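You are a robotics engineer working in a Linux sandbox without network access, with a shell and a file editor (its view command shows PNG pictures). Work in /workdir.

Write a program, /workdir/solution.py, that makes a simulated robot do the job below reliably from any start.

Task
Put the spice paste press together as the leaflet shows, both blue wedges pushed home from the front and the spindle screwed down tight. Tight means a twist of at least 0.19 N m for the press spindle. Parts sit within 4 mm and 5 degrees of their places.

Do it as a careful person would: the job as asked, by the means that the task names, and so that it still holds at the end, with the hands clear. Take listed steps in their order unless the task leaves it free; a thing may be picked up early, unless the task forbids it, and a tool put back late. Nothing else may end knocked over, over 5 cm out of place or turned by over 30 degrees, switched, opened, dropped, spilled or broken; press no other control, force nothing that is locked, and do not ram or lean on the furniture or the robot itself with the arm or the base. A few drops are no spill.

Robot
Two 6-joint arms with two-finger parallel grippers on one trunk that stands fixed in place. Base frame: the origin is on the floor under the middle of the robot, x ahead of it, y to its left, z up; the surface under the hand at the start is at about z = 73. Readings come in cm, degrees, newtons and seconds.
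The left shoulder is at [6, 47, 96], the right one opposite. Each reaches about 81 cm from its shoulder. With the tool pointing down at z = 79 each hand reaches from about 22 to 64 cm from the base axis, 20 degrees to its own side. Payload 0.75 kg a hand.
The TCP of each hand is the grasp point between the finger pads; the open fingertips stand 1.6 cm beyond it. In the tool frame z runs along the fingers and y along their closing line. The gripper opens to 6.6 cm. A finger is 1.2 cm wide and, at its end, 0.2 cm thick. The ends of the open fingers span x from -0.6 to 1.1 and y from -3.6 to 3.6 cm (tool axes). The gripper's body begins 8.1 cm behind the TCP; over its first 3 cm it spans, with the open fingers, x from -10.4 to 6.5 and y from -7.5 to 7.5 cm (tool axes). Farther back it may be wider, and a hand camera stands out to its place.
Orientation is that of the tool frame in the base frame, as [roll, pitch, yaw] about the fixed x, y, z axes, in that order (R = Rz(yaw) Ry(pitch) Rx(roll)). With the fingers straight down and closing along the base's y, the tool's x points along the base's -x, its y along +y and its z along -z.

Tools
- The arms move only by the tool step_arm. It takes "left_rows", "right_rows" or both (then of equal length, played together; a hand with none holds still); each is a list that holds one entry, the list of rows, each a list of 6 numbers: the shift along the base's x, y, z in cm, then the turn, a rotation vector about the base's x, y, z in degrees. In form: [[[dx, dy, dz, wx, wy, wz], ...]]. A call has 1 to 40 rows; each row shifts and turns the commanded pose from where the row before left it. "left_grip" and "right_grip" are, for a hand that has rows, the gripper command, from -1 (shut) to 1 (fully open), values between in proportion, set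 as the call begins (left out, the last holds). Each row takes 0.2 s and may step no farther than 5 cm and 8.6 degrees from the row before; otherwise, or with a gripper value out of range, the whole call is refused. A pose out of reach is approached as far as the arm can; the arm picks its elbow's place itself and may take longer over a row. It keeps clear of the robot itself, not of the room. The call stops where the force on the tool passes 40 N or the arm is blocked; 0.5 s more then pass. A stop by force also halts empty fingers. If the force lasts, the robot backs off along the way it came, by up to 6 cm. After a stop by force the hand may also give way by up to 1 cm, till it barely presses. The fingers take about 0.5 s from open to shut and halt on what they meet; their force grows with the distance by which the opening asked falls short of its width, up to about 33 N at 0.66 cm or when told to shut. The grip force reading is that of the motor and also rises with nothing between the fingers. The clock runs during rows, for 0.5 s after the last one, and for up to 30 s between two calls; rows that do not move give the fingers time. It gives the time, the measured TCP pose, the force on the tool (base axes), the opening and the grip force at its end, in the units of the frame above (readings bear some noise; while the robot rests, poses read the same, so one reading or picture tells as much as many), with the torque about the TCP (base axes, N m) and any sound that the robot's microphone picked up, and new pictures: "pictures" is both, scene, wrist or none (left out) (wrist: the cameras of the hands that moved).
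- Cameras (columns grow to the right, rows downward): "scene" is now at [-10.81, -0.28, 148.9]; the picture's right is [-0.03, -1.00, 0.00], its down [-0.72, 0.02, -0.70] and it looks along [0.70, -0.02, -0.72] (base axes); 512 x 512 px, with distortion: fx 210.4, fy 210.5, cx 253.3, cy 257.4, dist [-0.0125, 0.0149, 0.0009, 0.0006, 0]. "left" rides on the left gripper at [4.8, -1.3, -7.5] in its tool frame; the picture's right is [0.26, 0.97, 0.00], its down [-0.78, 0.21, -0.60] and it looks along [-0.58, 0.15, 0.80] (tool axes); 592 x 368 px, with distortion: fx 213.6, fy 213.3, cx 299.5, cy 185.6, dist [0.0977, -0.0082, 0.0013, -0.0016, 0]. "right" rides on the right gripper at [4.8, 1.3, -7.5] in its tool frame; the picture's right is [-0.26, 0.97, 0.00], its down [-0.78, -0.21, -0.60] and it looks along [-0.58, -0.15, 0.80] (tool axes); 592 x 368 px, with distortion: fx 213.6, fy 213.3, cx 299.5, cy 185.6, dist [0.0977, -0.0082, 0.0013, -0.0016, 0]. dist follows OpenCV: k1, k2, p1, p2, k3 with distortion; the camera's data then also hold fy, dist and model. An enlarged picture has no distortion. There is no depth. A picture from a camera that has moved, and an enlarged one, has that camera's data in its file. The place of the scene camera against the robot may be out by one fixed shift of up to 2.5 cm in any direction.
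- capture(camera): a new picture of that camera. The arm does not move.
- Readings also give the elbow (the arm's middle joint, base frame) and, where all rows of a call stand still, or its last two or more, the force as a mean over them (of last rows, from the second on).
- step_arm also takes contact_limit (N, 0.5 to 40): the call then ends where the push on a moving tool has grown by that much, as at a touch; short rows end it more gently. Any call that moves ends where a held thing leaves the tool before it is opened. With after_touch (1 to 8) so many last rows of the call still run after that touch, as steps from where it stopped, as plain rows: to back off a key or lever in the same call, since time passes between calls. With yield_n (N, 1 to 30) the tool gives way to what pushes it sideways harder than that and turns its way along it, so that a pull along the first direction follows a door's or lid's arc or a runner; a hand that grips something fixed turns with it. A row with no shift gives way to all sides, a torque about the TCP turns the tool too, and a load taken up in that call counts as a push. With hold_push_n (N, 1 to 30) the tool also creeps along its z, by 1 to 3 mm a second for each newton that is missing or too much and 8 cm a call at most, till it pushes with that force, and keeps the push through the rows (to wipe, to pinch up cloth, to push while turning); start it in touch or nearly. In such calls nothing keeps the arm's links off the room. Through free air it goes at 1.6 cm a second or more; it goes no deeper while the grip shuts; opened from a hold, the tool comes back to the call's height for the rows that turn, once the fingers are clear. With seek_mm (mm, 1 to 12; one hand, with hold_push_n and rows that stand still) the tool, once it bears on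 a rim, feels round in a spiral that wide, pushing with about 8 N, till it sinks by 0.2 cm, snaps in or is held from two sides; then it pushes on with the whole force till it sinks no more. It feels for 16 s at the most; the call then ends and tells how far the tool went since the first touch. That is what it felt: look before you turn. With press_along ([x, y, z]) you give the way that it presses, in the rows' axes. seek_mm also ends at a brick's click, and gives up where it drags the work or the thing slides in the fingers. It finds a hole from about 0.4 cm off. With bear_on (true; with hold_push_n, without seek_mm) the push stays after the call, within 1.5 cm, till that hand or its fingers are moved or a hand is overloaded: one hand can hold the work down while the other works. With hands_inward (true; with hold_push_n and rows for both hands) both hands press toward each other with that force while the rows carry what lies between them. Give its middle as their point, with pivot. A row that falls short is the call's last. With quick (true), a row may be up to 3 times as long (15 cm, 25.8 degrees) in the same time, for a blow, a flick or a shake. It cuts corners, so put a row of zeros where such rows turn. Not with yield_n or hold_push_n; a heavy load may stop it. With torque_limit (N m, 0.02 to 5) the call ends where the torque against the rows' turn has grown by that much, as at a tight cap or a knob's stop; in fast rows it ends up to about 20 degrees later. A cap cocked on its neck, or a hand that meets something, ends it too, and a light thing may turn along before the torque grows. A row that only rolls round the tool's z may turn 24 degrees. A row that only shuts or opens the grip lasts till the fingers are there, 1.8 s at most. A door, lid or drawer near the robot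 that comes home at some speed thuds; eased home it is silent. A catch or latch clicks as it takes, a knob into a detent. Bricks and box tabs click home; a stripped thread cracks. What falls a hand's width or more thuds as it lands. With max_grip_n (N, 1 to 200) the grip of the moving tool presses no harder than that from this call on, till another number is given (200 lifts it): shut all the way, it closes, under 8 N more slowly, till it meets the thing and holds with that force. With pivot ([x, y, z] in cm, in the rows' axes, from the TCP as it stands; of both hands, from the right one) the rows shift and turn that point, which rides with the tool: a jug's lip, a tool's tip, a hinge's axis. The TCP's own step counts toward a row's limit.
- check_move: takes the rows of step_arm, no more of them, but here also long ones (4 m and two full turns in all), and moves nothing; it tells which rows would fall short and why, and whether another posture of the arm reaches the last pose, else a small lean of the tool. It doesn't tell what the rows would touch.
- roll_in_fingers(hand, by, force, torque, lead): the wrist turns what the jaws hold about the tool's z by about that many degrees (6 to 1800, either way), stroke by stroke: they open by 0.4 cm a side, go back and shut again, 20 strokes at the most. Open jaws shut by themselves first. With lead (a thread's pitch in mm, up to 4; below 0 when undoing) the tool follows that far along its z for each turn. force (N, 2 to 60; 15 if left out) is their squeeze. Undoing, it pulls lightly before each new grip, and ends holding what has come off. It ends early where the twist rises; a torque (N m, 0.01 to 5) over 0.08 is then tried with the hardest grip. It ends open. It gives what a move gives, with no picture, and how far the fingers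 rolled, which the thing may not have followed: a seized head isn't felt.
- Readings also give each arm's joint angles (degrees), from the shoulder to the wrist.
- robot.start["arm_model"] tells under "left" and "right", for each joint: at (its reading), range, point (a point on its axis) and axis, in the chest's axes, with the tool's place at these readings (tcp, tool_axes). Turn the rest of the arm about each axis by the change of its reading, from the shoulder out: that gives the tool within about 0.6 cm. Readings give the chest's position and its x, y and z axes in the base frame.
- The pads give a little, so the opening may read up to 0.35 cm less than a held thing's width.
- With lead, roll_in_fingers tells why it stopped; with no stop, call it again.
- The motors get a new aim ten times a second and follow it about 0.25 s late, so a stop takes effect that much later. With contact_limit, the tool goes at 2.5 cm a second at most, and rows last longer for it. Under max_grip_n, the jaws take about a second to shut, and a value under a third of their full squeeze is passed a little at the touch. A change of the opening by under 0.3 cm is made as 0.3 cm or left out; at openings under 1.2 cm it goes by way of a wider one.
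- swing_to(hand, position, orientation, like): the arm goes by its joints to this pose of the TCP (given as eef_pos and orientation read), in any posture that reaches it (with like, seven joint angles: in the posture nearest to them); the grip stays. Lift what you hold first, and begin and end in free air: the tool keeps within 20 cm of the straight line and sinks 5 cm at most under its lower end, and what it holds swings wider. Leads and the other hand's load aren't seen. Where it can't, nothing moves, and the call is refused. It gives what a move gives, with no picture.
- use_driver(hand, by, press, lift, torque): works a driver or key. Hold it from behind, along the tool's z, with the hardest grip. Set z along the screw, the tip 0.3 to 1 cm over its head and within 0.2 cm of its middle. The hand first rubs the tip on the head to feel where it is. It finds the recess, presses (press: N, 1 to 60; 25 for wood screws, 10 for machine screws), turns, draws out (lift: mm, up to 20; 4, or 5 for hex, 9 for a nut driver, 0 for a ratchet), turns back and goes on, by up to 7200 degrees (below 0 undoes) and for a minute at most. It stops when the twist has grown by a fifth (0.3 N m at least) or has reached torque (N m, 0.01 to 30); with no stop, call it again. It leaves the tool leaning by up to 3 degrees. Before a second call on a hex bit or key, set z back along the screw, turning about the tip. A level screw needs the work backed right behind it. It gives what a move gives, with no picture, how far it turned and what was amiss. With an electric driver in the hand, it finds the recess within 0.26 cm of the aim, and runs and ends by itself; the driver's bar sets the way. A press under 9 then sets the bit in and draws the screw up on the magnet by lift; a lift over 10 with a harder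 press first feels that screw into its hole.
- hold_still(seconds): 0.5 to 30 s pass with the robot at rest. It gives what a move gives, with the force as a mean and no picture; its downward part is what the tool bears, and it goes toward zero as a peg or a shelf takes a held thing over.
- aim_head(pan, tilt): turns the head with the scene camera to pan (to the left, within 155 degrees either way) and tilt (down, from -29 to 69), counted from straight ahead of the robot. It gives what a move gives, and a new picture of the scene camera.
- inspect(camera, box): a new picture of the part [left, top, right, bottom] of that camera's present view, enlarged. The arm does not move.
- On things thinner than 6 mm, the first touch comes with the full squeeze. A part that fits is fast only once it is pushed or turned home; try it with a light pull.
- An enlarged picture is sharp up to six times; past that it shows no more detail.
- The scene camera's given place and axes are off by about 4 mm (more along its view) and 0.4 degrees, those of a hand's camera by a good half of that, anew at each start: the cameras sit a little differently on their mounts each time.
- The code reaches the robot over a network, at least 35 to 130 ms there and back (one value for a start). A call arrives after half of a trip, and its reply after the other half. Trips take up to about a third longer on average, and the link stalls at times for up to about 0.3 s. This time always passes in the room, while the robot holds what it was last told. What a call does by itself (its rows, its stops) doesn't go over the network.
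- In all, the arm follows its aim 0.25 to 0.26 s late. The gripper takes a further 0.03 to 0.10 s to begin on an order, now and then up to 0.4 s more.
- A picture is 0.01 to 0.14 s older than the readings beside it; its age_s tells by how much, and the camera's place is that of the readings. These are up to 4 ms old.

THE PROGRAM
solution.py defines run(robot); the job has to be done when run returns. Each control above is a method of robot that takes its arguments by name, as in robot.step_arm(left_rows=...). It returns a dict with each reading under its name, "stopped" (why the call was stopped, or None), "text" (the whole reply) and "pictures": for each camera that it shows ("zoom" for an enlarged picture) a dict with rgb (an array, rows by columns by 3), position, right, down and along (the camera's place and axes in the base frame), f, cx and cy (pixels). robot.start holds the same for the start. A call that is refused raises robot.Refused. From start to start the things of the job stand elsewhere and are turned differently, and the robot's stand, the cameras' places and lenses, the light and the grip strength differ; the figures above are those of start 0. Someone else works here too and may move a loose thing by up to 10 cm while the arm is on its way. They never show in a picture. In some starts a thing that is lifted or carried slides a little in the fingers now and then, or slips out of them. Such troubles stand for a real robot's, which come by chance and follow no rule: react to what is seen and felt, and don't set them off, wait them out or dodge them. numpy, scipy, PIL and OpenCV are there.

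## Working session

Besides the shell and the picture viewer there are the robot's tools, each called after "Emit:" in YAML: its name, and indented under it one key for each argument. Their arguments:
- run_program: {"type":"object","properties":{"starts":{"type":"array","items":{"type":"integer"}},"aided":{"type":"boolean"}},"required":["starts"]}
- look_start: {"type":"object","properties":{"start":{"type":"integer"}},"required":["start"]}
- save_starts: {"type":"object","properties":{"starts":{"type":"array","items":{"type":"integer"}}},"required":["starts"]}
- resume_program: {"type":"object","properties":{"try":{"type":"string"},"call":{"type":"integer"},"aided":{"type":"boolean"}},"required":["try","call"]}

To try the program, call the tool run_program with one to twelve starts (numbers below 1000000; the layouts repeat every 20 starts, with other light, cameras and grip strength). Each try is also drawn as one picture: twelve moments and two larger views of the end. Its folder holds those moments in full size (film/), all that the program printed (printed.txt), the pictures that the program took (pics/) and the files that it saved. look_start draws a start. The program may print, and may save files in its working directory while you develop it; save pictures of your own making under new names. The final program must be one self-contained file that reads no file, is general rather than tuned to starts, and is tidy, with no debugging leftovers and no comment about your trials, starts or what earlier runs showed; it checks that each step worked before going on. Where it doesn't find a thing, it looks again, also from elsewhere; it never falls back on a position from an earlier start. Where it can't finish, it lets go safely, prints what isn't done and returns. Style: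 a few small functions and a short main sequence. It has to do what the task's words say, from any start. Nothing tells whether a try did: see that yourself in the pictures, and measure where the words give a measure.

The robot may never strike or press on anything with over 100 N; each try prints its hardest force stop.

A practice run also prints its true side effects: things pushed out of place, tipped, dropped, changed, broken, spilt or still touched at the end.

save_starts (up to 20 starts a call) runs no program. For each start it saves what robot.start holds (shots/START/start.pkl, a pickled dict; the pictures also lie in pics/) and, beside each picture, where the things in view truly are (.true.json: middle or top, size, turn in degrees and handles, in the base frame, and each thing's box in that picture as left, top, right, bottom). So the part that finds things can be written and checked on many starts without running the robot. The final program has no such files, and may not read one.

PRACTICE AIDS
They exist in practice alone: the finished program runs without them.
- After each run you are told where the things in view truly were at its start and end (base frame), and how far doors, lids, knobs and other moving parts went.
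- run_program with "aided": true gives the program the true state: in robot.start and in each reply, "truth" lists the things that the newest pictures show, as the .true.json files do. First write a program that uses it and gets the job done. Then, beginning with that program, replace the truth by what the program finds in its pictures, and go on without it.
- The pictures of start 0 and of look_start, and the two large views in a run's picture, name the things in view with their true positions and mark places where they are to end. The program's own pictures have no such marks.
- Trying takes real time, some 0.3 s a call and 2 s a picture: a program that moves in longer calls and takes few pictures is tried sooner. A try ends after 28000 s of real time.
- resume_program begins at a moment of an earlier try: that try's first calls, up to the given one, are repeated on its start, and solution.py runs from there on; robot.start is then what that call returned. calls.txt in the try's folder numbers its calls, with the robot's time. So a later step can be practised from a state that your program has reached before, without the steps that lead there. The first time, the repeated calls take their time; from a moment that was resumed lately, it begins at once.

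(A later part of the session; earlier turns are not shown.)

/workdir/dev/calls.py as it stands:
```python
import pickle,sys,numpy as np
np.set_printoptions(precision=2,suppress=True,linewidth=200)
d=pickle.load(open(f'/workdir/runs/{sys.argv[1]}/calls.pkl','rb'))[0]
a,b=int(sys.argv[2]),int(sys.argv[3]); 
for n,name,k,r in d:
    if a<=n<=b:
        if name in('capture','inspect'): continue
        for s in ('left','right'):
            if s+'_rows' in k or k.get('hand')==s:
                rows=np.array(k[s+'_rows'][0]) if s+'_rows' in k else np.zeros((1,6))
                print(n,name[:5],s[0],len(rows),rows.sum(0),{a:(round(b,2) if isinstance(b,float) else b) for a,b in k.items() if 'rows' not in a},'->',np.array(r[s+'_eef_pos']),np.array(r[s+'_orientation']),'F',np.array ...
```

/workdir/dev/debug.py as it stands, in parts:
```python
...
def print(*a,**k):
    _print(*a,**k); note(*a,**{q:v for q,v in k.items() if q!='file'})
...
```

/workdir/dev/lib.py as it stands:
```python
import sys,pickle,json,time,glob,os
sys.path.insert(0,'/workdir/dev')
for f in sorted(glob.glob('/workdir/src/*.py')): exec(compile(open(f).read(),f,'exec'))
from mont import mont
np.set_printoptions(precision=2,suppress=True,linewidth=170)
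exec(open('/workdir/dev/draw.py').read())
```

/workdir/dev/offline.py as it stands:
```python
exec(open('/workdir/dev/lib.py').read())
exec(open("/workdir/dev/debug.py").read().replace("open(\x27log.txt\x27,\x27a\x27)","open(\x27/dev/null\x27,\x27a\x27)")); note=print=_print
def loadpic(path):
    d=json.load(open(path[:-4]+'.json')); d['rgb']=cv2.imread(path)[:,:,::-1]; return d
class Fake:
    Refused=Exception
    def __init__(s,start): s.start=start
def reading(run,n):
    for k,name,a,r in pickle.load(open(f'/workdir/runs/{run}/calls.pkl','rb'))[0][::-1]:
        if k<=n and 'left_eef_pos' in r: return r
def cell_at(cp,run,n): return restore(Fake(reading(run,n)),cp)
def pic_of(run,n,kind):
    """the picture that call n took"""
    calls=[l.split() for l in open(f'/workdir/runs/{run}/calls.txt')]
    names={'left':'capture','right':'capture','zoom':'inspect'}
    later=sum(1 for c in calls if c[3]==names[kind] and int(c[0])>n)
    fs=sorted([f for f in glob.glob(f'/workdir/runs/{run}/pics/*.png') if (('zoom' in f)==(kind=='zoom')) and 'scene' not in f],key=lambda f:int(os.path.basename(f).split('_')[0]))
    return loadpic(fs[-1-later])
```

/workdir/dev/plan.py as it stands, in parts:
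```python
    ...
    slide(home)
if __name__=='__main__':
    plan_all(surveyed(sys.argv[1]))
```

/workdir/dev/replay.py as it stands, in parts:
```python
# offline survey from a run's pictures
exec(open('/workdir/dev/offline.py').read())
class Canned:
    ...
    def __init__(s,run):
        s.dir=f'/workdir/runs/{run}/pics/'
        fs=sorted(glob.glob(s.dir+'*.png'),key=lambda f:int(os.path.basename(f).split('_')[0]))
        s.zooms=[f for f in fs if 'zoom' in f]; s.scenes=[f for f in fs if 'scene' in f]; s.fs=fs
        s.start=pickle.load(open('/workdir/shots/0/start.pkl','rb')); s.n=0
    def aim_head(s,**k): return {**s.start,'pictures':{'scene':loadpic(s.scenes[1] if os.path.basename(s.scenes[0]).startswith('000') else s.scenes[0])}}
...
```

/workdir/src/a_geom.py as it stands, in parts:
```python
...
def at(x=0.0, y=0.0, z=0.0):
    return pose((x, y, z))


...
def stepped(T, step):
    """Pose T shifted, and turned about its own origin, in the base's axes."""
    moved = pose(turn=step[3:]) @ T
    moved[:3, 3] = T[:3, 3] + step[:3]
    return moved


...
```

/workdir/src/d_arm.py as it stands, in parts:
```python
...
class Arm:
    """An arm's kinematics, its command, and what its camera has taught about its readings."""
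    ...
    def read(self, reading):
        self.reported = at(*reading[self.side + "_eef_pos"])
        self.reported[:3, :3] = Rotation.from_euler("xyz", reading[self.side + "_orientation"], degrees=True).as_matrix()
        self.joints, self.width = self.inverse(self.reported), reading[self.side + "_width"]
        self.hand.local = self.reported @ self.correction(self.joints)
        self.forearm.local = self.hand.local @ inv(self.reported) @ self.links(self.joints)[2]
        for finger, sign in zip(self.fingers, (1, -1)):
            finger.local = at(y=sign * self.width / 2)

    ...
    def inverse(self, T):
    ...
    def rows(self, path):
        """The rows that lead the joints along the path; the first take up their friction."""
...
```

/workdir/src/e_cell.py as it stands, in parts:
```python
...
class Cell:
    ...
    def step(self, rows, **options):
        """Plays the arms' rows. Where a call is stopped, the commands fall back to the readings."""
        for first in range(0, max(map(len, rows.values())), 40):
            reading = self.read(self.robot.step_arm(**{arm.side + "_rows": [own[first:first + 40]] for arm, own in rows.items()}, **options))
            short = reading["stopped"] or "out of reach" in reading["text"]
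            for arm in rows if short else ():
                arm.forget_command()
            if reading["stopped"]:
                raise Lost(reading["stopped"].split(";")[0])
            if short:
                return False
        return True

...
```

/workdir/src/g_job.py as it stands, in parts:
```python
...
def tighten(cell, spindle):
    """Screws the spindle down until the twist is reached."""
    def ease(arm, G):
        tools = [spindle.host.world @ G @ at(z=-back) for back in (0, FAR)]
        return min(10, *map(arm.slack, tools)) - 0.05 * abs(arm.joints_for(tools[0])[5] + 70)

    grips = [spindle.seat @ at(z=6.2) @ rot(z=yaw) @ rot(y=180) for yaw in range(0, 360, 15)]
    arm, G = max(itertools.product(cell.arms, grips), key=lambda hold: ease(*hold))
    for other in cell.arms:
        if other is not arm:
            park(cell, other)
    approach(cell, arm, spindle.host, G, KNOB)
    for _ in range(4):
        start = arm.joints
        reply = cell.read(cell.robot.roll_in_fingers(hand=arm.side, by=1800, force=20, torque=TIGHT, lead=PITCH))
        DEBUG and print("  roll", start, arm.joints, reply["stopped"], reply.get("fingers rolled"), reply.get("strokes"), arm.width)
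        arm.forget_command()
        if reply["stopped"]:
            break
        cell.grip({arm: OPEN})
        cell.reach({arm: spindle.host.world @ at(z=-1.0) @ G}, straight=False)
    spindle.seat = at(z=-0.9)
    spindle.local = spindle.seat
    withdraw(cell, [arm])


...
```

```bash
cd /workdir
for s in 1 2 3 5; do echo "--- $s"; grep -v '^    look' runs/028_start$s/log.txt | sed -n '/grip wedge/,/mounted wedge/p' | grep -E 'grip|push|slipp|picked|align 4.15' | awk '/align/{l=$0;next} {if(l&&/push/)print l; l=""; print}' | cut -c1-120 | head -12; done
```

```text
--- 1
grip wedge left at [-1.7   0.    2.38] x [-0.87  0.   -0.5 ] z [ 0.5   0.   -0.87] cost 2.43
== picked wedge: call 745 t=1365s
  align 4.15: out 4.26 off 0.03 [-0.11  0.03  0.26  0.08  0.46 -0.02]
  push 2.90: out 3.76 off 0.45 [-3.76 -0.44 -0.05 -0.24 -0.1  -0.03] [-6.9  2.8  7.1]
  align 4.15: out 4.15 off 0.05 [-0.    0.02  0.29 -0.14 -0.06  0.15]
  push 2.90: out 3.07 off 0.08 [-3.07  0.   -0.07  0.19 -0.    0.32] [-4.8 16.5  0.4]
  push -0.50: out 0.37 off 0.15 [-0.37 -0.08 -0.06  0.11  0.73 -0.52] [-11.6  19.6   2.4]
  push -0.80: out 0.38 off 0.20 [-0.38 -0.1  -0.07  0.48  0.8  -1.14] [-12.2  11.4   9.7]
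  push -1.10: out 0.38 off 0.21 [-0.38 -0.1  -0.07  0.67  0.81 -1.28] [-15.1  18.5   7.3]
  align 4.15: out 4.23 off 0.14 [-0.08  0.03  0.12  0.35  0.15 -0.42]
  push 2.90: out 3.79 off 0.27 [-3.79 -0.25  0.1  -0.39  0.18 -0.12] [-9.8 19.2  0.2]
  align 4.15: out 4.31 off 0.20 [-0.16  0.03  0.08  0.12  0.47 -0.38]
--- 2
grip wedge left at [-2.32  0.    2.07] x [0.92 0.   0.38] z [ 0.38  0.   -0.92] cost 2.30
== picked wedge: call 965 t=1653s
  align 4.15: out 3.97 off 0.93 [ 0.18 -0.2   1.14 -0.41 -0.28 -0.03]
  push 2.90: out 3.79 off 0.65 [-3.79 -0.65 -0.02 -0.1   0.63  0.01] [-10.6  18.8   0.5]
  align 4.15: out 4.06 off 0.46 [ 0.09 -0.06  0.7  -0.22 -0.1   0.55]
  push 2.90: out 3.74 off 0.88 [-3.74 -0.74  0.46 -0.76  0.42 -0.37] [-10.3  19.9  -0.3]
  align 4.15: out 4.05 off 0.21 [ 0.1  -0.    0.47 -0.1   0.02  0.18]
  push 2.90: out 3.75 off 0.65 [-3.75 -0.59  0.31 -0.5   0.47  0.12] [-10.   19.9   0.6]
  align 4.15: out 4.22 off 0.17 [-0.07 -0.03  0.4   0.18 -0.2  -0.29]
  push 2.90: out 3.77 off 1.12 [-3.77 -0.59  0.97 -0.65  0.14  0.34] [-11.1  16.2   1. ]
  align 4.15: out 3.97 off 0.92 [ 0.18 -0.1   1.16 -0.33 -0.09  0.38]
  push 2.90: out 3.77 off 0.93 [-3.77 -0.5   0.82 -0.77  0.52  0.11] [-9.8 19.6  0.2]
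--- 3
grip wedge left at [-2.25  0.    1.95] x [0.71 0.   0.71] z [ 0.71  0.   -0.71] cost 2.64
wedge 1.45 grip wedge left at [-1.7   0.    2.38] x [-0.87  0.   -0.5 ] z [ 0.5   0.   -0.87] cost 2.39
== picked wedge: call 786 t=1302s
  slipped 0.55 0.69 [ 0.16 -0.16 -0.05 -0.47 -7.19 -0.99]
  push 2.90: out 3.76 off 0.14 [-3.65 -0.14 -0.35  0.24 -6.88  0.19] [-8.2 17.7  1.9]
  align 4.15: out 4.10 off 0.05 [ 0.06  0.04  0.19 -0.09 -0.68 -0.01]
  push 2.90: out 3.79 off 0.19 [-3.79 -0.14 -0.1  -0.14  0.59  0.03] [-11.5  21.8  -1.4]
  align 4.15: out 4.11 off 0.49 [ 0.04  0.22 -0.2   0.51 -0.08 -0.29]
  push 2.90: out 3.80 off 0.69 [-3.8  -0.28  0.65 -0.98  0.37 -0.13] [-8.4 15.6 -0.8]
  align 4.15: out 4.12 off 0.20 [ 0.04 -0.19  0.26 -0.35 -0.34 -0.16]
  push 2.90: out 3.75 off 0.31 [-3.75 -0.16 -0.25  0.2   0.38 -0.07] [-11.4  20.9  -1.2]
  align 4.15: out 4.11 off 0.28 [ 0.04 -0.22  0.46 -0.56  0.62  0.02]
--- 5
grip wedge left at [-1.66  0.    2.29] x [-0.97  0.   -0.26] z [ 0.26  0.   -0.97] cost 2.03
== picked wedge: call 758 t=1383s
  align 4.15: out 4.02 off 0.02 [ 0.13 -0.    0.27 -0.1   0.12  0.36]
  push 2.90: out 3.21 off 0.21 [-3.19 -0.07 -0.27 -0.28 -1.3   0.17] [-7.2 16.8  0.7]
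  push -0.50: out 0.70 off 0.19 [-0.69  0.06 -0.2  -0.29 -0.26 -1.9 ] [-9.8 17.7  2.3]
  push -0.80: out 0.20 off 0.15 [-0.19 -0.1  -0.09 -0.05 -0.57 -0.59] [-12.1  20.9   1.9]
  push -1.10: out 0.15 off 0.15 [-0.14 -0.1  -0.09  0.24 -0.32 -0.54] [-16.2  24.8   3.6]
grip wedge left at [-1.65  0.    2.2 ] x [-1.  0.  0.] z [ 0.  0. -1.] cost 1.60
== picked wedge: call 832 t=1491s
  slipped 0.46 0.69 [ 0.12 -0.05 -0.06  0.85 -5.49 -1.99]
  push 2.90: out 3.66 off 0.34 [-3.58  0.02 -0.57  0.29 -5.02  1.9 ] [-10.9   7.6   3.6]
  slipped 0.51 0.68 [ 0.18 -0.01 -0.06  0.22 -5.86  0.12]
```

```bash
cd /workdir; python3 dev/calls.py 028_start2 990 1012 | cut -c1-150; sed -n '/picked wedge: call 965/,/push/p' runs/028_start2/log.txt | tail -9 | cut -c1-170; python3 - <<'E'
import pickle
d=pickle.load(open('/workdir/runs/028_start2/calls.pkl','rb'))[0]
print([r['left_joint angles'] for n,name,k,r in d if n==1000 and name=='step_arm'] or [r['left_joint angles'] for n,name,k,r in d if 996<n<1003 and name=='step_arm'][:1])
E
```

```text
991 step_ l 4 [-0.7  -0.17 -1.33  0.75  0.95  0.31] {} -> [27.81 -7.98 89.23] [-179.9  -21.3   -0.6] F [-0.6  3.2  2.2] w 1.3 
992 step_ l 3 [ 0.71  0.1   1.38 -0.96 -1.    0.2 ] {} -> [28.1  -7.99 89.46] [-180.   -21.7   -0.4] F [ 1.1 -8.6  1.8] w 1.3 
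993 step_ l 3 [-0.64 -0.23  0.03 -0.42  0.7  -0.11] {} -> [27.66 -7.89 88.99] [-179.8  -21.3   -0.1] F [  4.7 -14.1   1.4] w 1.3 
994 step_ l 3 [ 0.66  0.25  0.09  0.42 -0.37 -0.36] {} -> [28.01 -7.82 88.89] [-179.7  -21.3   -0.5] F [  4.2 -15.1   0.1] w 1.3 
995 step_ l 3 [-0.44 -0.19  0.05 -0.   -0.05 -0.55] {} -> [27.78 -7.93 89.1 ] [-179.5  -21.4   -1.2] F [-0.3 -0.4 -1.6] w 1.3 
998 step_ l 4 [ 1.31  0.06 -0.76  0.42  0.52  0.92] {} -> [28.99 -8.08 89.76] [179.9 -21.3  -0.4] F [-5.1 18.5 -1.6] w 1.3 
999 step_ l 5 [-0.29 -0.15  2.06 -1.82 -1.12  0.04] {} -> [28.9  -7.9  89.37] [-179.7  -21.5   -0.2] F [  6.7 -21.7   0.3] w 1.3 
1000 step_ l 4 [-0.05  0.02 -0.09  0.02  0.68 -0.28] {} -> [28.76 -7.91 89.31] [-179.9  -21.1   -0.4] F [  5.8 -22.   -0.7] w 1.3 
1001 step_ l 3 [ 0.18  0.15 -1.15  1.28 -0.37  0.1 ] {} -> [28.97 -7.93 89.61] [-179.9  -21.8   -0.5] F [-3.  10.6 -2.2] w 1.3 
1002 step_ l 3 [-0.28 -0.07 -0.14 -0.34  0.89  0.33] {} -> [28.79 -7.92 89.44] [179.8 -21.3   0.1] F [  3.1 -11.6   1.8] w 1.3 
1005 step_ l 3 [-0.03 -0.03 -0.05  0.64 -0.82 -1.11] {} -> [28.89 -7.98 89.7 ] [-179.9  -21.6   -0.8] F [  3.5 -10.5   2.1] w 1.3 
1006 step_ l 3 [-0.14 -0.04 -0.04 -0.39  0.33  0.7 ] {} -> [28.58 -7.97 89.25] [-179.9  -21.5   -0.8] F [  3.2 -13.1   2.1] w 1.3 
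1007 step_ l 3 [ 0.51  0.23 -0.14  0.33 -0.    0.06] {} -> [28.89 -7.96 89.65] [180.  -21.6  -0.5] F [-4.2 14.1 -1.5] w 1.3 
1008 step_ l 3 [-0.44 -0.18 -0.03 -0.19  0.04  0.06] {} -> [28.61 -8.05 89.52] [179.7 -21.5  -0.1] F [  3.  -10.4   1.7] w 1.3 
1009 step_ l 4 [ 0.6   0.25 -0.05  0.51 -0.36 -0.26] {} -> [29.08 -8.03 90.06] [179.8 -21.9  -0.7] F [ 0.6 -8.6  4.8] w 1.3 
1012 step_ l 5 [-0.72 -0.26 -0.25 -0.48  0.69  0.37] {} -> [28.64 -8.04 89.5 ] [179.8 -21.4  -0.2] F [ 2.4 -7.6  2.3] w 1.3 
  align 4.15: out 4.07 off 0.76 [ 0.08 -0.2   0.99 -0.92  0.03  0.8 ]
    look@1011 l [0.79/816 held 0.74/61] [0.76/380 held 0.00/0] d[ 0.    0.   -0.05 -0.03 -0.06  0.04] s[0.08 0.21] grasp[ 0.08 -0.04 -0.05  0.06  0.56 -0.24]
  align 4.15: out 3.77 off 1.52 [ 0.39 -0.34  1.7  -0.88 -0.49  0.01]
    look@1018 l [0.77/816 held 0.74/61] [0.77/335 held 0.00/0] d[-0.   -0.01  0.05  0.01  0.01  0.02] s[0.08 0.21] grasp[ 0.07 -0.04 -0.05  0.04  0.61 -0.21]
  align 4.15: out 4.31 off 0.52 [-0.16 -0.2   0.74 -0.63  0.02  0.61]
    look@1025 l [0.79/826 held 0.73/61] [0.76/354 held 0.00/0] d[ 0.03  0.   -0.   -0.07 -0.08 -0.02] s[0.08 0.2 ] grasp[ 0.07 -0.04 -0.04  0.04  0.59 -0.25]
  align 4.15: out 3.97 off 0.93 [ 0.18 -0.2   1.14 -0.41 -0.28 -0.03]
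    look@1029 l [0.79/662 held 0.74/61] [0.78/410 held 0.00/0] d[-0.02  0.02  0.06  0.18 -0.06  0.02] s[0.1  0.26] grasp[ 0.07 -0.04 -0.04  0.06  0.51 -0.24]
  push 2.90: out 3.79 off 0.65 [-3.79 -0.65 -0.02 -0.1   0.63  0.01] [-10.6  18.8   0.5]
[[74.2, 51.2, 0.0, 43.0, -20.6, 80.3, -103.7]]
```

```bash
cd /workdir; cat > dev/fric.py <<'E'
exec(open('/workdir/dev/offline.py').read())
start=pickle.load(open('/workdir/shots/0/start.pkl','rb'))
def rep(r,s):
    T=at(*r[s+'_eef_pos']); T[:3,:3]=Rotation.from_euler('xyz',r[s+'_orientation'],degrees=True).as_matrix(); return T
def moves(run):
    """side -> rows of (call, cmd before, cmd after, q before, q after, width, epoch, rows)"""
    d=pickle.load(open(f'/workdir/runs/{run}/calls.pkl','rb'))[0]; out={}
    for s in ('left','right'):
        arm=Arm(s,start); C=None; rows=[]; ep=0
        for n,name,k,r in d:
            if s+'_eef_pos' not in r: continue
            T=rep(r,s); q=arm.inverse(T)
            if C is None or r['stopped'] or 'out of reach' in r['text'] or name=='roll_in_fingers':
                C=T; ep+=1; q0=q; continue
            if s+'_rows' in k:
                c0=arm.inverse(C)
                for row in k[s+'_rows'][0]: C=stepped(C,np.array(row,float))
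                rows.append(np.r_[n,c0,arm.inverse(C),q0,q,r[s+'_width'],ep,len(k[s+'_rows'][0])])
            q0=q
        out[s]=np.array(rows)
    return out
if __name__=='__main__':
  for run in sys.argv[1:]:
    M=moves(run)
    for s,A in M.items():
        if len(A)<50: continue
        c1,q0,q1=A[:,7:13],A[:,13:19],A[:,19:25]; lag=c1-q1; dq=q1-q0
        txt=f'{run[-6:]} {s[0]} '
        for j in range(6):
            # half difference of the lag between successive small moves in opposite directions
            k=np.flatnonzero((dq[1:,j]*dq[:-1,j]<0)&(abs(dq[1:,j])>0.15)&(abs(dq[:-1,j])>0.15)&(abs(dq[1:]).max(1)<4)&(A[1:,26]==A[:-1,26]))
            F=(lag[k+1,j]-lag[k,j])*np.sign(dq[k+1,j])/2
            txt+=f'| {np.median(F):.2f}±{(np.percentile(F,84)-np.percentile(F,16))/2:.2f} '
        print(txt)
E
python3 dev/fric.py 028_start{1,2,3,4,5,6}
```

```text
start1 l | 0.13±0.03 | 0.18±0.60 | -0.23±0.60 | 0.09±0.12 | -0.11±0.35 | 0.04±0.14 
start1 r | 0.13±0.04 | 1.11±0.26 | 0.22±0.16 | 0.13±0.10 | 0.09±0.16 | 0.08±0.09 
start2 l | 0.12±0.04 | 1.24±0.51 | 0.03±0.32 | 0.15±0.09 | 0.03±0.21 | 0.09±0.11 
start2 r | 0.13±0.04 | 1.06±0.25 | 0.16±0.21 | 0.14±0.10 | 0.11±0.18 | 0.09±0.08 
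start3 l | 0.12±0.05 | 1.16±0.41 | 0.22±0.23 | 0.13±0.09 | 0.08±0.16 | 0.12±0.11 
start3 r | 0.10±0.05 | 1.11±0.23 | 0.21±0.20 | 0.13±0.10 | 0.11±0.17 | 0.08±0.10 
start4 l | 0.11±0.04 | 1.15±0.00 | 0.33±0.19 | 0.12±0.07 | 0.14±0.11 | 0.08±0.07 
start4 r | 0.12±0.04 | 0.86±0.70 | 0.24±0.39 | 0.11±0.09 | 0.08±0.19 | 0.12±0.09 
start5 l | 0.12±0.04 | 1.21±0.09 | 0.28±0.14 | 0.13±0.10 | 0.12±0.12 | 0.09±0.11 
start5 r | 0.12±0.03 | 0.95±0.42 | 0.19±0.22 | 0.13±0.09 | 0.14±0.17 | 0.11±0.10 
start6 l | 0.12±0.03 | 1.23±0.38 | 0.29±0.12 | 0.14±0.11 | 0.17±0.10 | 0.06±0.11 
```

```bash
cd /workdir; ls; ls src dev; wc -l src/*.py
```

```text
dev
pics
runs
shots
solution.py
src
start0
dev:
D.json
build.py
calls.py
debug.py
draw.py
ed.py
fric.py
hdr.py
lib.py
m.py
mont.py
offline.py
plan.py
pmodels.py
replay.py
t1.py
t2.py

src:
a_geom.py
b_models.py
c_see.py
d_arm.py
e_cell.py
f_plan.py
g_job.py
  208 src/a_geom.py
  131 src/b_models.py
  264 src/c_see.py
  131 src/d_arm.py
  221 src/e_cell.py
  102 src/f_plan.py
  268 src/g_job.py
 1325 total
```

```bash
cd /workdir; cat src/a_geom.py src/b_models.py
```

```text
import itertools

import cv2
import numpy as np
from scipy.linalg import block_diag
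from scipy.spatial import ConvexHull
from scipy.spatial.transform import Rotation


class Failed(Exception):
    """A step could not be done."""


class Lost(Failed):
    """Things are not as they were taken to be."""


# ---------------------------------------------------------------- poses (4 x 4, cm and degrees)

X, Y, Z = np.eye(3)


def pose(shift=(0, 0, 0), turn=(0, 0, 0)):
    T = np.eye(4)
    T[:3, :3] = cv2.Rodrigues(np.radians(np.array(turn, float)))[0]
    T[:3, 3] = shift
    return T


def at(x=0.0, y=0.0, z=0.0):
    return pose((x, y, z))


def rot(x=0.0, y=0.0, z=0.0):
    return pose(turn=(x, y, z))


def inv(T):
    return np.linalg.inv(T)


def apply(T, points):
    return np.asarray(points, float) @ T[:3, :3].T + T[:3, 3]


def twist(T):
    """The shift and the rotation vector of a pose."""
    return np.r_[T[:3, 3], Rotation.from_matrix(T[:3, :3]).as_rotvec(degrees=True)]


def step_between(A, B):
    """The shift and the turn, in the base's axes, that lead from pose A to pose B."""
    return np.r_[B[:3, 3] - A[:3, 3], twist(B @ inv(A))[3:]]


def stepped(T, step):
    """Pose T shifted, and turned about its own origin, in the base's axes."""
    moved = pose(turn=step[3:]) @ T
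    moved[:3, 3] = T[:3, 3] + step[:3]
    return moved


def distance(A, B):
    """How far two poses differ, in cm; ten degrees count as one cm."""
    return norm(norm(step_between(A, B).reshape(2, 3)) * (1, 0.1))


def yaw_of(T):
    return np.degrees(np.arctan2(T[1, 0] - T[0, 1], T[0, 0] + T[1, 1]))


def tilt_of(T):
    return np.degrees(np.arccos(np.clip(T[2, 2], -1, 1)))


def norm(v):
    return np.linalg.norm(v, axis=-1)


def unit(v):
    return v / (norm(v)[..., None] + 1e-12)


# ---------------------------------------------------------------- shapes

class Solid:
    """A convex piece of a part. Its edges are rounded by the given radius."""

    def __init__(self, corners, colour=None, radius=0.0):
        self.corners, self.colour, self.radius = np.array(corners, float), colour, radius
        hull = ConvexHull(self.corners)
        self.planes = hull.equations[np.unique(hull.equations.round(4) + 0.0, axis=0, return_index=True)[1]]
        self.edges = []
        for face, neighbours in enumerate(hull.neighbors):
            for k, other in enumerate(neighbours):
                n1, n2 = hull.equations[face, :3], hull.equations[other, :3]
                if face < other and n1 @ n2 < 0.9999:
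                    self.edges.append((*np.delete(hull.simplices[face], k), n1, n2))


def span(a):
    return (-a, a) if np.isscalar(a) else a


def corners(x, y, z):
    """Corners of a box; each side is a range, or a half width about zero."""
    return list(itertools.product(span(x), span(y), span(z)))


def box(x, y, z, colour=None, radius=0.0):
    return Solid(corners(x, y, z), colour, radius)


def loft(sections, colour=None):
    """The hull of level rectangles, each given by its two sides and its height."""
    return Solid([c for x, y, z in sections for c in corners(x, y, [z])], colour)


def drum(r, z, colour=None, radius=0.0, x=0.0, y=0.0, sides=20):
    a = np.arange(sides) * 2 * np.pi / sides
    return Solid([(x + r * np.cos(t), y + r * np.sin(t), h) for t in a for h in z], colour, radius)


def mirrored(solids, axis):
    flip = np.where(np.arange(3) == "xyz".index(axis), -1, 1)
    return solids + [Solid(s.corners * flip, s.colour, s.radius) for s in solids]


class Shape:
    """A union of solids, with points sampled along the edges that show on it."""

    def __init__(self, solids, pitch=0.25):
        self.solids = solids
        self.planes = np.vstack([s.planes for s in solids])
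        self.first = np.cumsum([0] + [len(s.planes) for s in solids[:-1]])
        self.corners = np.vstack([s.corners for s in solids])
        self.middle = (self.corners.min(0) + self.corners.max(0)) / 2
        self.size = norm(self.corners - self.middle).max()
        rows = []
        for k, s in enumerate(solids):
            for i, j, n1, n2 in s.edges:
                a, b = s.corners[i], s.corners[j]
                count = max(1, int(norm(b - a) / pitch))
                for t in (np.arange(count) + 0.5) / count:
                    rows.append([*(a + t * (b - a)), *unit(b - a), *n1, *n2, k, i, j, t])
        rows = np.array(rows).reshape(-1, 16)
        beside = unit(np.cross(rows[:, 3:6], rows[:, 6:9]))
        around = [rows[:, :3] + 0.02 * (np.cos(a) * rows[:, 6:9] + np.sin(a) * beside)
                  for a in np.arange(0.1, 2 * np.pi, np.pi / 16)]
        filled = sum(self.contains(p) for p in around) / 32
        bend = np.arccos(np.clip((rows[:, 6:9] * rows[:, 9:12]).sum(1), -1, 1)) / (2 * np.pi)
        convex, hollow = abs(filled - 0.5 + bend) < 0.04, (filled > 0.6) & (filled < 0.9)
        rows, self.hollow = rows[convex | hollow], hollow[convex | hollow]
        self.points, self.along, self.n1, self.n2 = np.split(rows[:, :12], 4, axis=1)
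        self.radius = np.array([solids[int(k)].radius for k in rows[:, 12]])
        self.colour = np.array([solids[int(k)].colour for k in rows[:, 12]])
        self.source = rows[:, 12:]
        samples = np.vstack([[s.corners.mean(0) for s in solids], self.corners, self.points])
        self.probes = samples[np.unique(samples // 0.6, axis=0, return_index=True)[1]]

    def distance(self, points):
        """How far points lie outside the shape, at least; below zero inside."""
        heights = points @ self.planes[:, :3].T + self.planes[:, 3]
        return np.maximum.reduceat(heights, self.first, axis=1).min(1)

    def contains(self, points):
        return self.distance(points) < 0

    def hides(self, eye, points, margin=0.0):
        """Which points the shape, grown by the margin, hides from the eye."""
        rays = points - eye
        near = norm(np.cross(unit(rays), self.middle - eye)) < self.size + 2 * margin
        slope = rays[near] @ self.planes[:, :3].T
        with np.errstate(divide="ignore", invalid="ignore"):
            t = (margin - self.planes[:, :3] @ eye - self.planes[:, 3]) / slope
        enter = np.maximum.reduceat(np.where(slope < 0, t, 0), self.first, axis=1)
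        leave = np.minimum.reduceat(np.where(slope >= 0, t, 1), self.first, axis=1)
        near[near] = (np.maximum(enter, 0) < np.minimum(leave, 1)).any(1)
        return near


class Body:
    """A thing, hand or camera, with its pose relative to what carries it."""

    def __init__(self, name, shape=None, local=np.eye(4), parent=None, margin=-0.02):
        self.name, self.shape, self.local, self.parent, self.margin = name, shape, local, parent, margin

    @property
    def world(self):
        return self.parent.world @ self.local if self.parent else self.local

    def put(self, world, parent=None):
        self.parent = parent
        self.local = inv(parent.world) @ world if parent else world

    def rides_on(self, other):
        return self is other or (self.parent is not None and self.parent.rides_on(other))


def clearance(shapes, bodies):
    """The least gap, up to 3 cm, between shapes at their poses and the bodies."""
    gap = 3.0
    for (shape, T), body in itertools.product(shapes, bodies):
        across = inv(body.world) @ T
        if body.shape.distance(apply(across, [shape.middle]))[0] < shape.size + gap:
            gap = min(gap, body.shape.distance(apply(across, shape.probes)).min(),
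                      shape.distance(apply(inv(across), body.shape.probes)).min())
    return gap


# ---------------------------------------------------------------- the press and the hands
# Each part is drawn as it sits in the press: x to the back, y to the left, origin under its middle.

def base_shape():
    def cleat(x, y):
        return loft([(x, y, 3.4), (x, y, 3.95), (np.add(x, (0.2, -0.2)), np.add(y, (0.2, -0.2)), 4.43)], "brass")

    post = [box(1.3, (8.9, 11.1), (3.1, 11.2), "mahogany", 0.1),
            box(0.8, (9.1, 10.9), (11.2, 13.12), "mahogany"),
            box(0.8, (9.1, 9.55), (13.12, 14.02), "mahogany"),
            box(0.8, (10.45, 10.9), (13.12, 14.02), "mahogany"),
            loft([(0.8, (9.1, 10.9), 14.02), (0.8, (9.1, 10.9), 14.7), (0.53, (9.33, 10.67), 15.4)], "mahogany")]
    cleats = mirrored([cleat((5.3, 6.08), (4.53, 6.5)), cleat((2.73, 4.7), (7.6, 8.38))], "x")
    return Shape([box(7, 12, (0, 3.1), "mahogany", 0.3), box(6.6, 8.7, (3.1, 3.4), "black")]
                 + mirrored(post + cleats, "y"))


def frame_shape():
    sections = ((0.26, 0), (0.26, 3.13), (0.35, 3.4))
    cheeks = [loft([((4.4, 4.8), (slot, 7.1), z) for slot, z in sections], "pine"),
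              loft([((slot, 4.4), (6.7, 7.1), z) for slot, z in sections], "pine")]
    return Shape(mirrored([box((4.8, 5.2), 7.5, (0, 3.4), "pine")], "x")
                 + mirrored([box(4.8, (7.1, 7.5), (0, 3.4), "pine")] + mirrored(cheeks, "x"), "y"))


def long_shape():
    return Shape(mirrored([box(0.2, (0.26, 7.05), (0, 3.4), "steel")], "y") + [box(0.2, 0.26, (0, 1.7), "steel")])


def short_shape():
    return Shape(mirrored([box((0.26, 4.75), 0.2, (0, 3.4), "steel")], "x") + [box(0.26, 0.2, (1.7, 3.4), "steel")])


def block_shape(colour):
    return Shape([box(2.0, 3.15, (0, 2.18), colour), box(0.6, 1.6, (2.18, 4.58), colour, 0.12)])


def plate_shape():
    prongs = mirrored(mirrored([box((1.43, 2.4), (8.75, 10.8), (0, 0.7), "steel")], "x"), "y")
    return Shape([box(3.3, 8.75, (0, 0.7), "steel"), drum(1.3, (0.7, 2.28), "brass")] + prongs)


def beam_shape():
    end = [box(2, (10.98, 12.2), (0, 1.98), "mahogany")] + mirrored([box((0.89, 2), (9.01, 10.98), (0, 1.98), "mahogany")], "x")
    return Shape([box(2, 9.01, (0, 1.98), "mahogany"), drum(1.3, (1.98, 2.3), "brass")] + mirrored(end, "y"))


def wedge_shape():
    shaft = [c for x, y in ((-0.9, 0.35), (2.15, 0.35), (2.9, 0.18)) for c in corners([x], y, (0, 0.7))]
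    return Shape([box((-2.9, -0.9), 0.7, (0, 1.9), "blue", 0.1), Solid(shaft, "blue")])


def spindle_shape():
    lobes = [drum(0.78, (4.6, 6.2), "black", 0.15, 1.63 * np.sin(a), 1.63 * np.cos(a), 12)
             for a in np.arange(6) * np.pi / 3]
    return Shape([drum(2.08, (4.6, 6.2), "black", 0.15, sides=24), drum(0.55, (0, 3), "steel"),
                  drum(1.1, (3, 3.4), "steel"), drum(0.55, (3.4, 4.6), "steel")] + lobes)


def finger_shape(side):
    """A finger: its end, drawn closely, and the rest."""
    end = (corners((-0.19, 0.84), (0, side * 0.08), [1.8]) + corners((-1.25, 1.86), [side * 0.28], [-1.5])
           + corners((-0.85, 1.47), [side * 1.55], [-1.5]))
    rest = (((-1.25, 1.86), 1.55, -1.5), ((-1.9, 2.8), 2.3, -3.8), ((-2.1, 3.1), 2.5, -4.8), ((-1.6, 2.6), 2.5, -7))
    return Shape([Solid(end), loft([(x, (side * 0.28, side * thick), z) for x, thick, z in rest])])


def hand_shape(camera_y):
    """The gripper without its fingers: rail, motor, wrist, camera and the housing opposite the camera."""
    return Shape([box((-2, 2.4), 7.3, (-9.6, -7)), box((-3.8, 2), 2.4, (-14, -8.8)), box(3.2, 3.2, (-23, -14)),
                  box((4.1, 6.4), (camera_y - 1.1, camera_y + 1.1), (-9.3, -7.1)),
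                  box((-11.5, -3.8), 2.4, (-14, -9.6))], pitch=0.6)


class Thing(Body):
    """Something on the table. Its turns about z are those that leave it looking the same; its rests
    are the ways it can lie; a grip is a point for the pads, the axis they close along, and the width.
    Rough grips serve only to move it to a better place."""

    def __init__(self, name, shape, turns=(0, 180), rests=(np.eye(4),), grips=(), rough_grips=()):
        super().__init__(name, shape, margin=-0.02)
        self.turns, self.rests, self.grips, self.rough_grips = turns, rests, grips, [*grips, *rough_grips]


class Part(Thing):
    """A part that goes to its seat on its host. It comes from the way out; at the entry, that far
    out, it first meets its guides. Its play is how far it may sit off the seat."""

    def __init__(self, name, shape, host, seat, entry, way_out=Z, play=(0.06, 0.06, 0.03, 0.15, 0.15, 0.5), **more):
        super().__init__(name, shape, **more)
        self.host, self.seat, self.entry, self.way_out, self.play = host, at(*seat), entry, way_out, play
        self.sideways = way_out @ Z == 0

    def goal(self, gap=0.0, rise=0.0):
        """The pose so far before the seat; a part that goes in sideways may be raised from its track."""
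        return self.host.world @ self.seat @ at(*gap * self.way_out + self.sideways * rise * Z)


def press_parts():
    """The base, and the parts in the leaflet's order."""
    base = Thing("base", base_shape(), grips=[((0, y, z), axis, width) for y in (-10, 10) for z in (5.3, 6, 6.7)
                                              for axis, width in ((Y, 2.2), (X, 2.6))])
    frame = Part("mould frame", frame_shape(), base, (0, 0, 3.4), 1.05,
                 grips=[((x, y, 3.2), X, 0.8) for x in (-4.8, 4.8) for y in (-2.5, 2.5)]
                 + [((x, y, 3.2), Y, 0.8) for x in (-2.2, 2.2) for y in (-7.1, 7.1)])
    long = Part("long divider", long_shape(), frame, (0, 0, 0), 3.4, grips=[((0, y, 3.8), X, 0.4) for y in (-2.4, 2.4)])
    short = Part("short divider", short_shape(), frame, (0, 0, 0), 3.4, grips=[((x, 0, 3.8), Y, 0.4) for x in (-2.1, 2.1)])
    blocks = [Part(colour + " block", block_shape(colour), frame, (x, y, 0), 3.4, grips=[((0, 0, 4.6), X, 1.2)])
              for colour, y in (("red", 3.45), ("black", -3.45)) for x in (2.3, -2.3)]
    plate = Part("pressure plate", plate_shape(), base, (0, 0, 8.0), 3.2, grips=[((0, 0, 2.85), X, 2.6)],
                 rough_grips=[((0, 0, 2.85), Y, 2.6)])
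    beam = Part("beam", beam_shape(), base, (0, 0, 11.2), 4.2, grips=[((0, 0, 2.3), X, 4.0)])
    wedges = [Part("wedge", wedge_shape(), base, (0.1, y, 13.2), 3.8, -X, turns=(0,), grips=[((-2, 0, 2.2), Y, 1.4)])
              for y in (-10, 10)]
    spindle = Part("spindle", spindle_shape(), beam, (0, 0, 0.45), 1.85, play=(0.06, 0.06, 0.3, 0.5, 0.5, 10),
                   turns=range(0, 360, 60), rests=[at(z=1)],
                   grips=[((0, 0, 6.4), axis, width) for axis, width in ((X, 4.2), (Y, 4.8))])
    return base, [frame, long, short, *blocks, plate, beam, *wedges, spindle]


def stands(parts):
    """The rails that the dividers stand in at first, and the spindle's holder."""
    def rails(x, y, axis):
        return mirrored([box(x, y, (0, 1.15), "oak", 0.1)], axis)

    solids = {"long divider": rails((0.22, 1.02), 5, "x"), "short divider": rails(3.5, (0.22, 1.02), "y"),
              "spindle": mirrored([box((0.6, 1.78), 1.78, (-1, 2.98), "oak")], "x")
              + mirrored([box(0.6, (0.6, 1.78), (-1, 2.98), "oak")], "y")}
    return [Body("stand", Shape(solids[part.name]), parent=part) for part in parts if part.name in solids]
```

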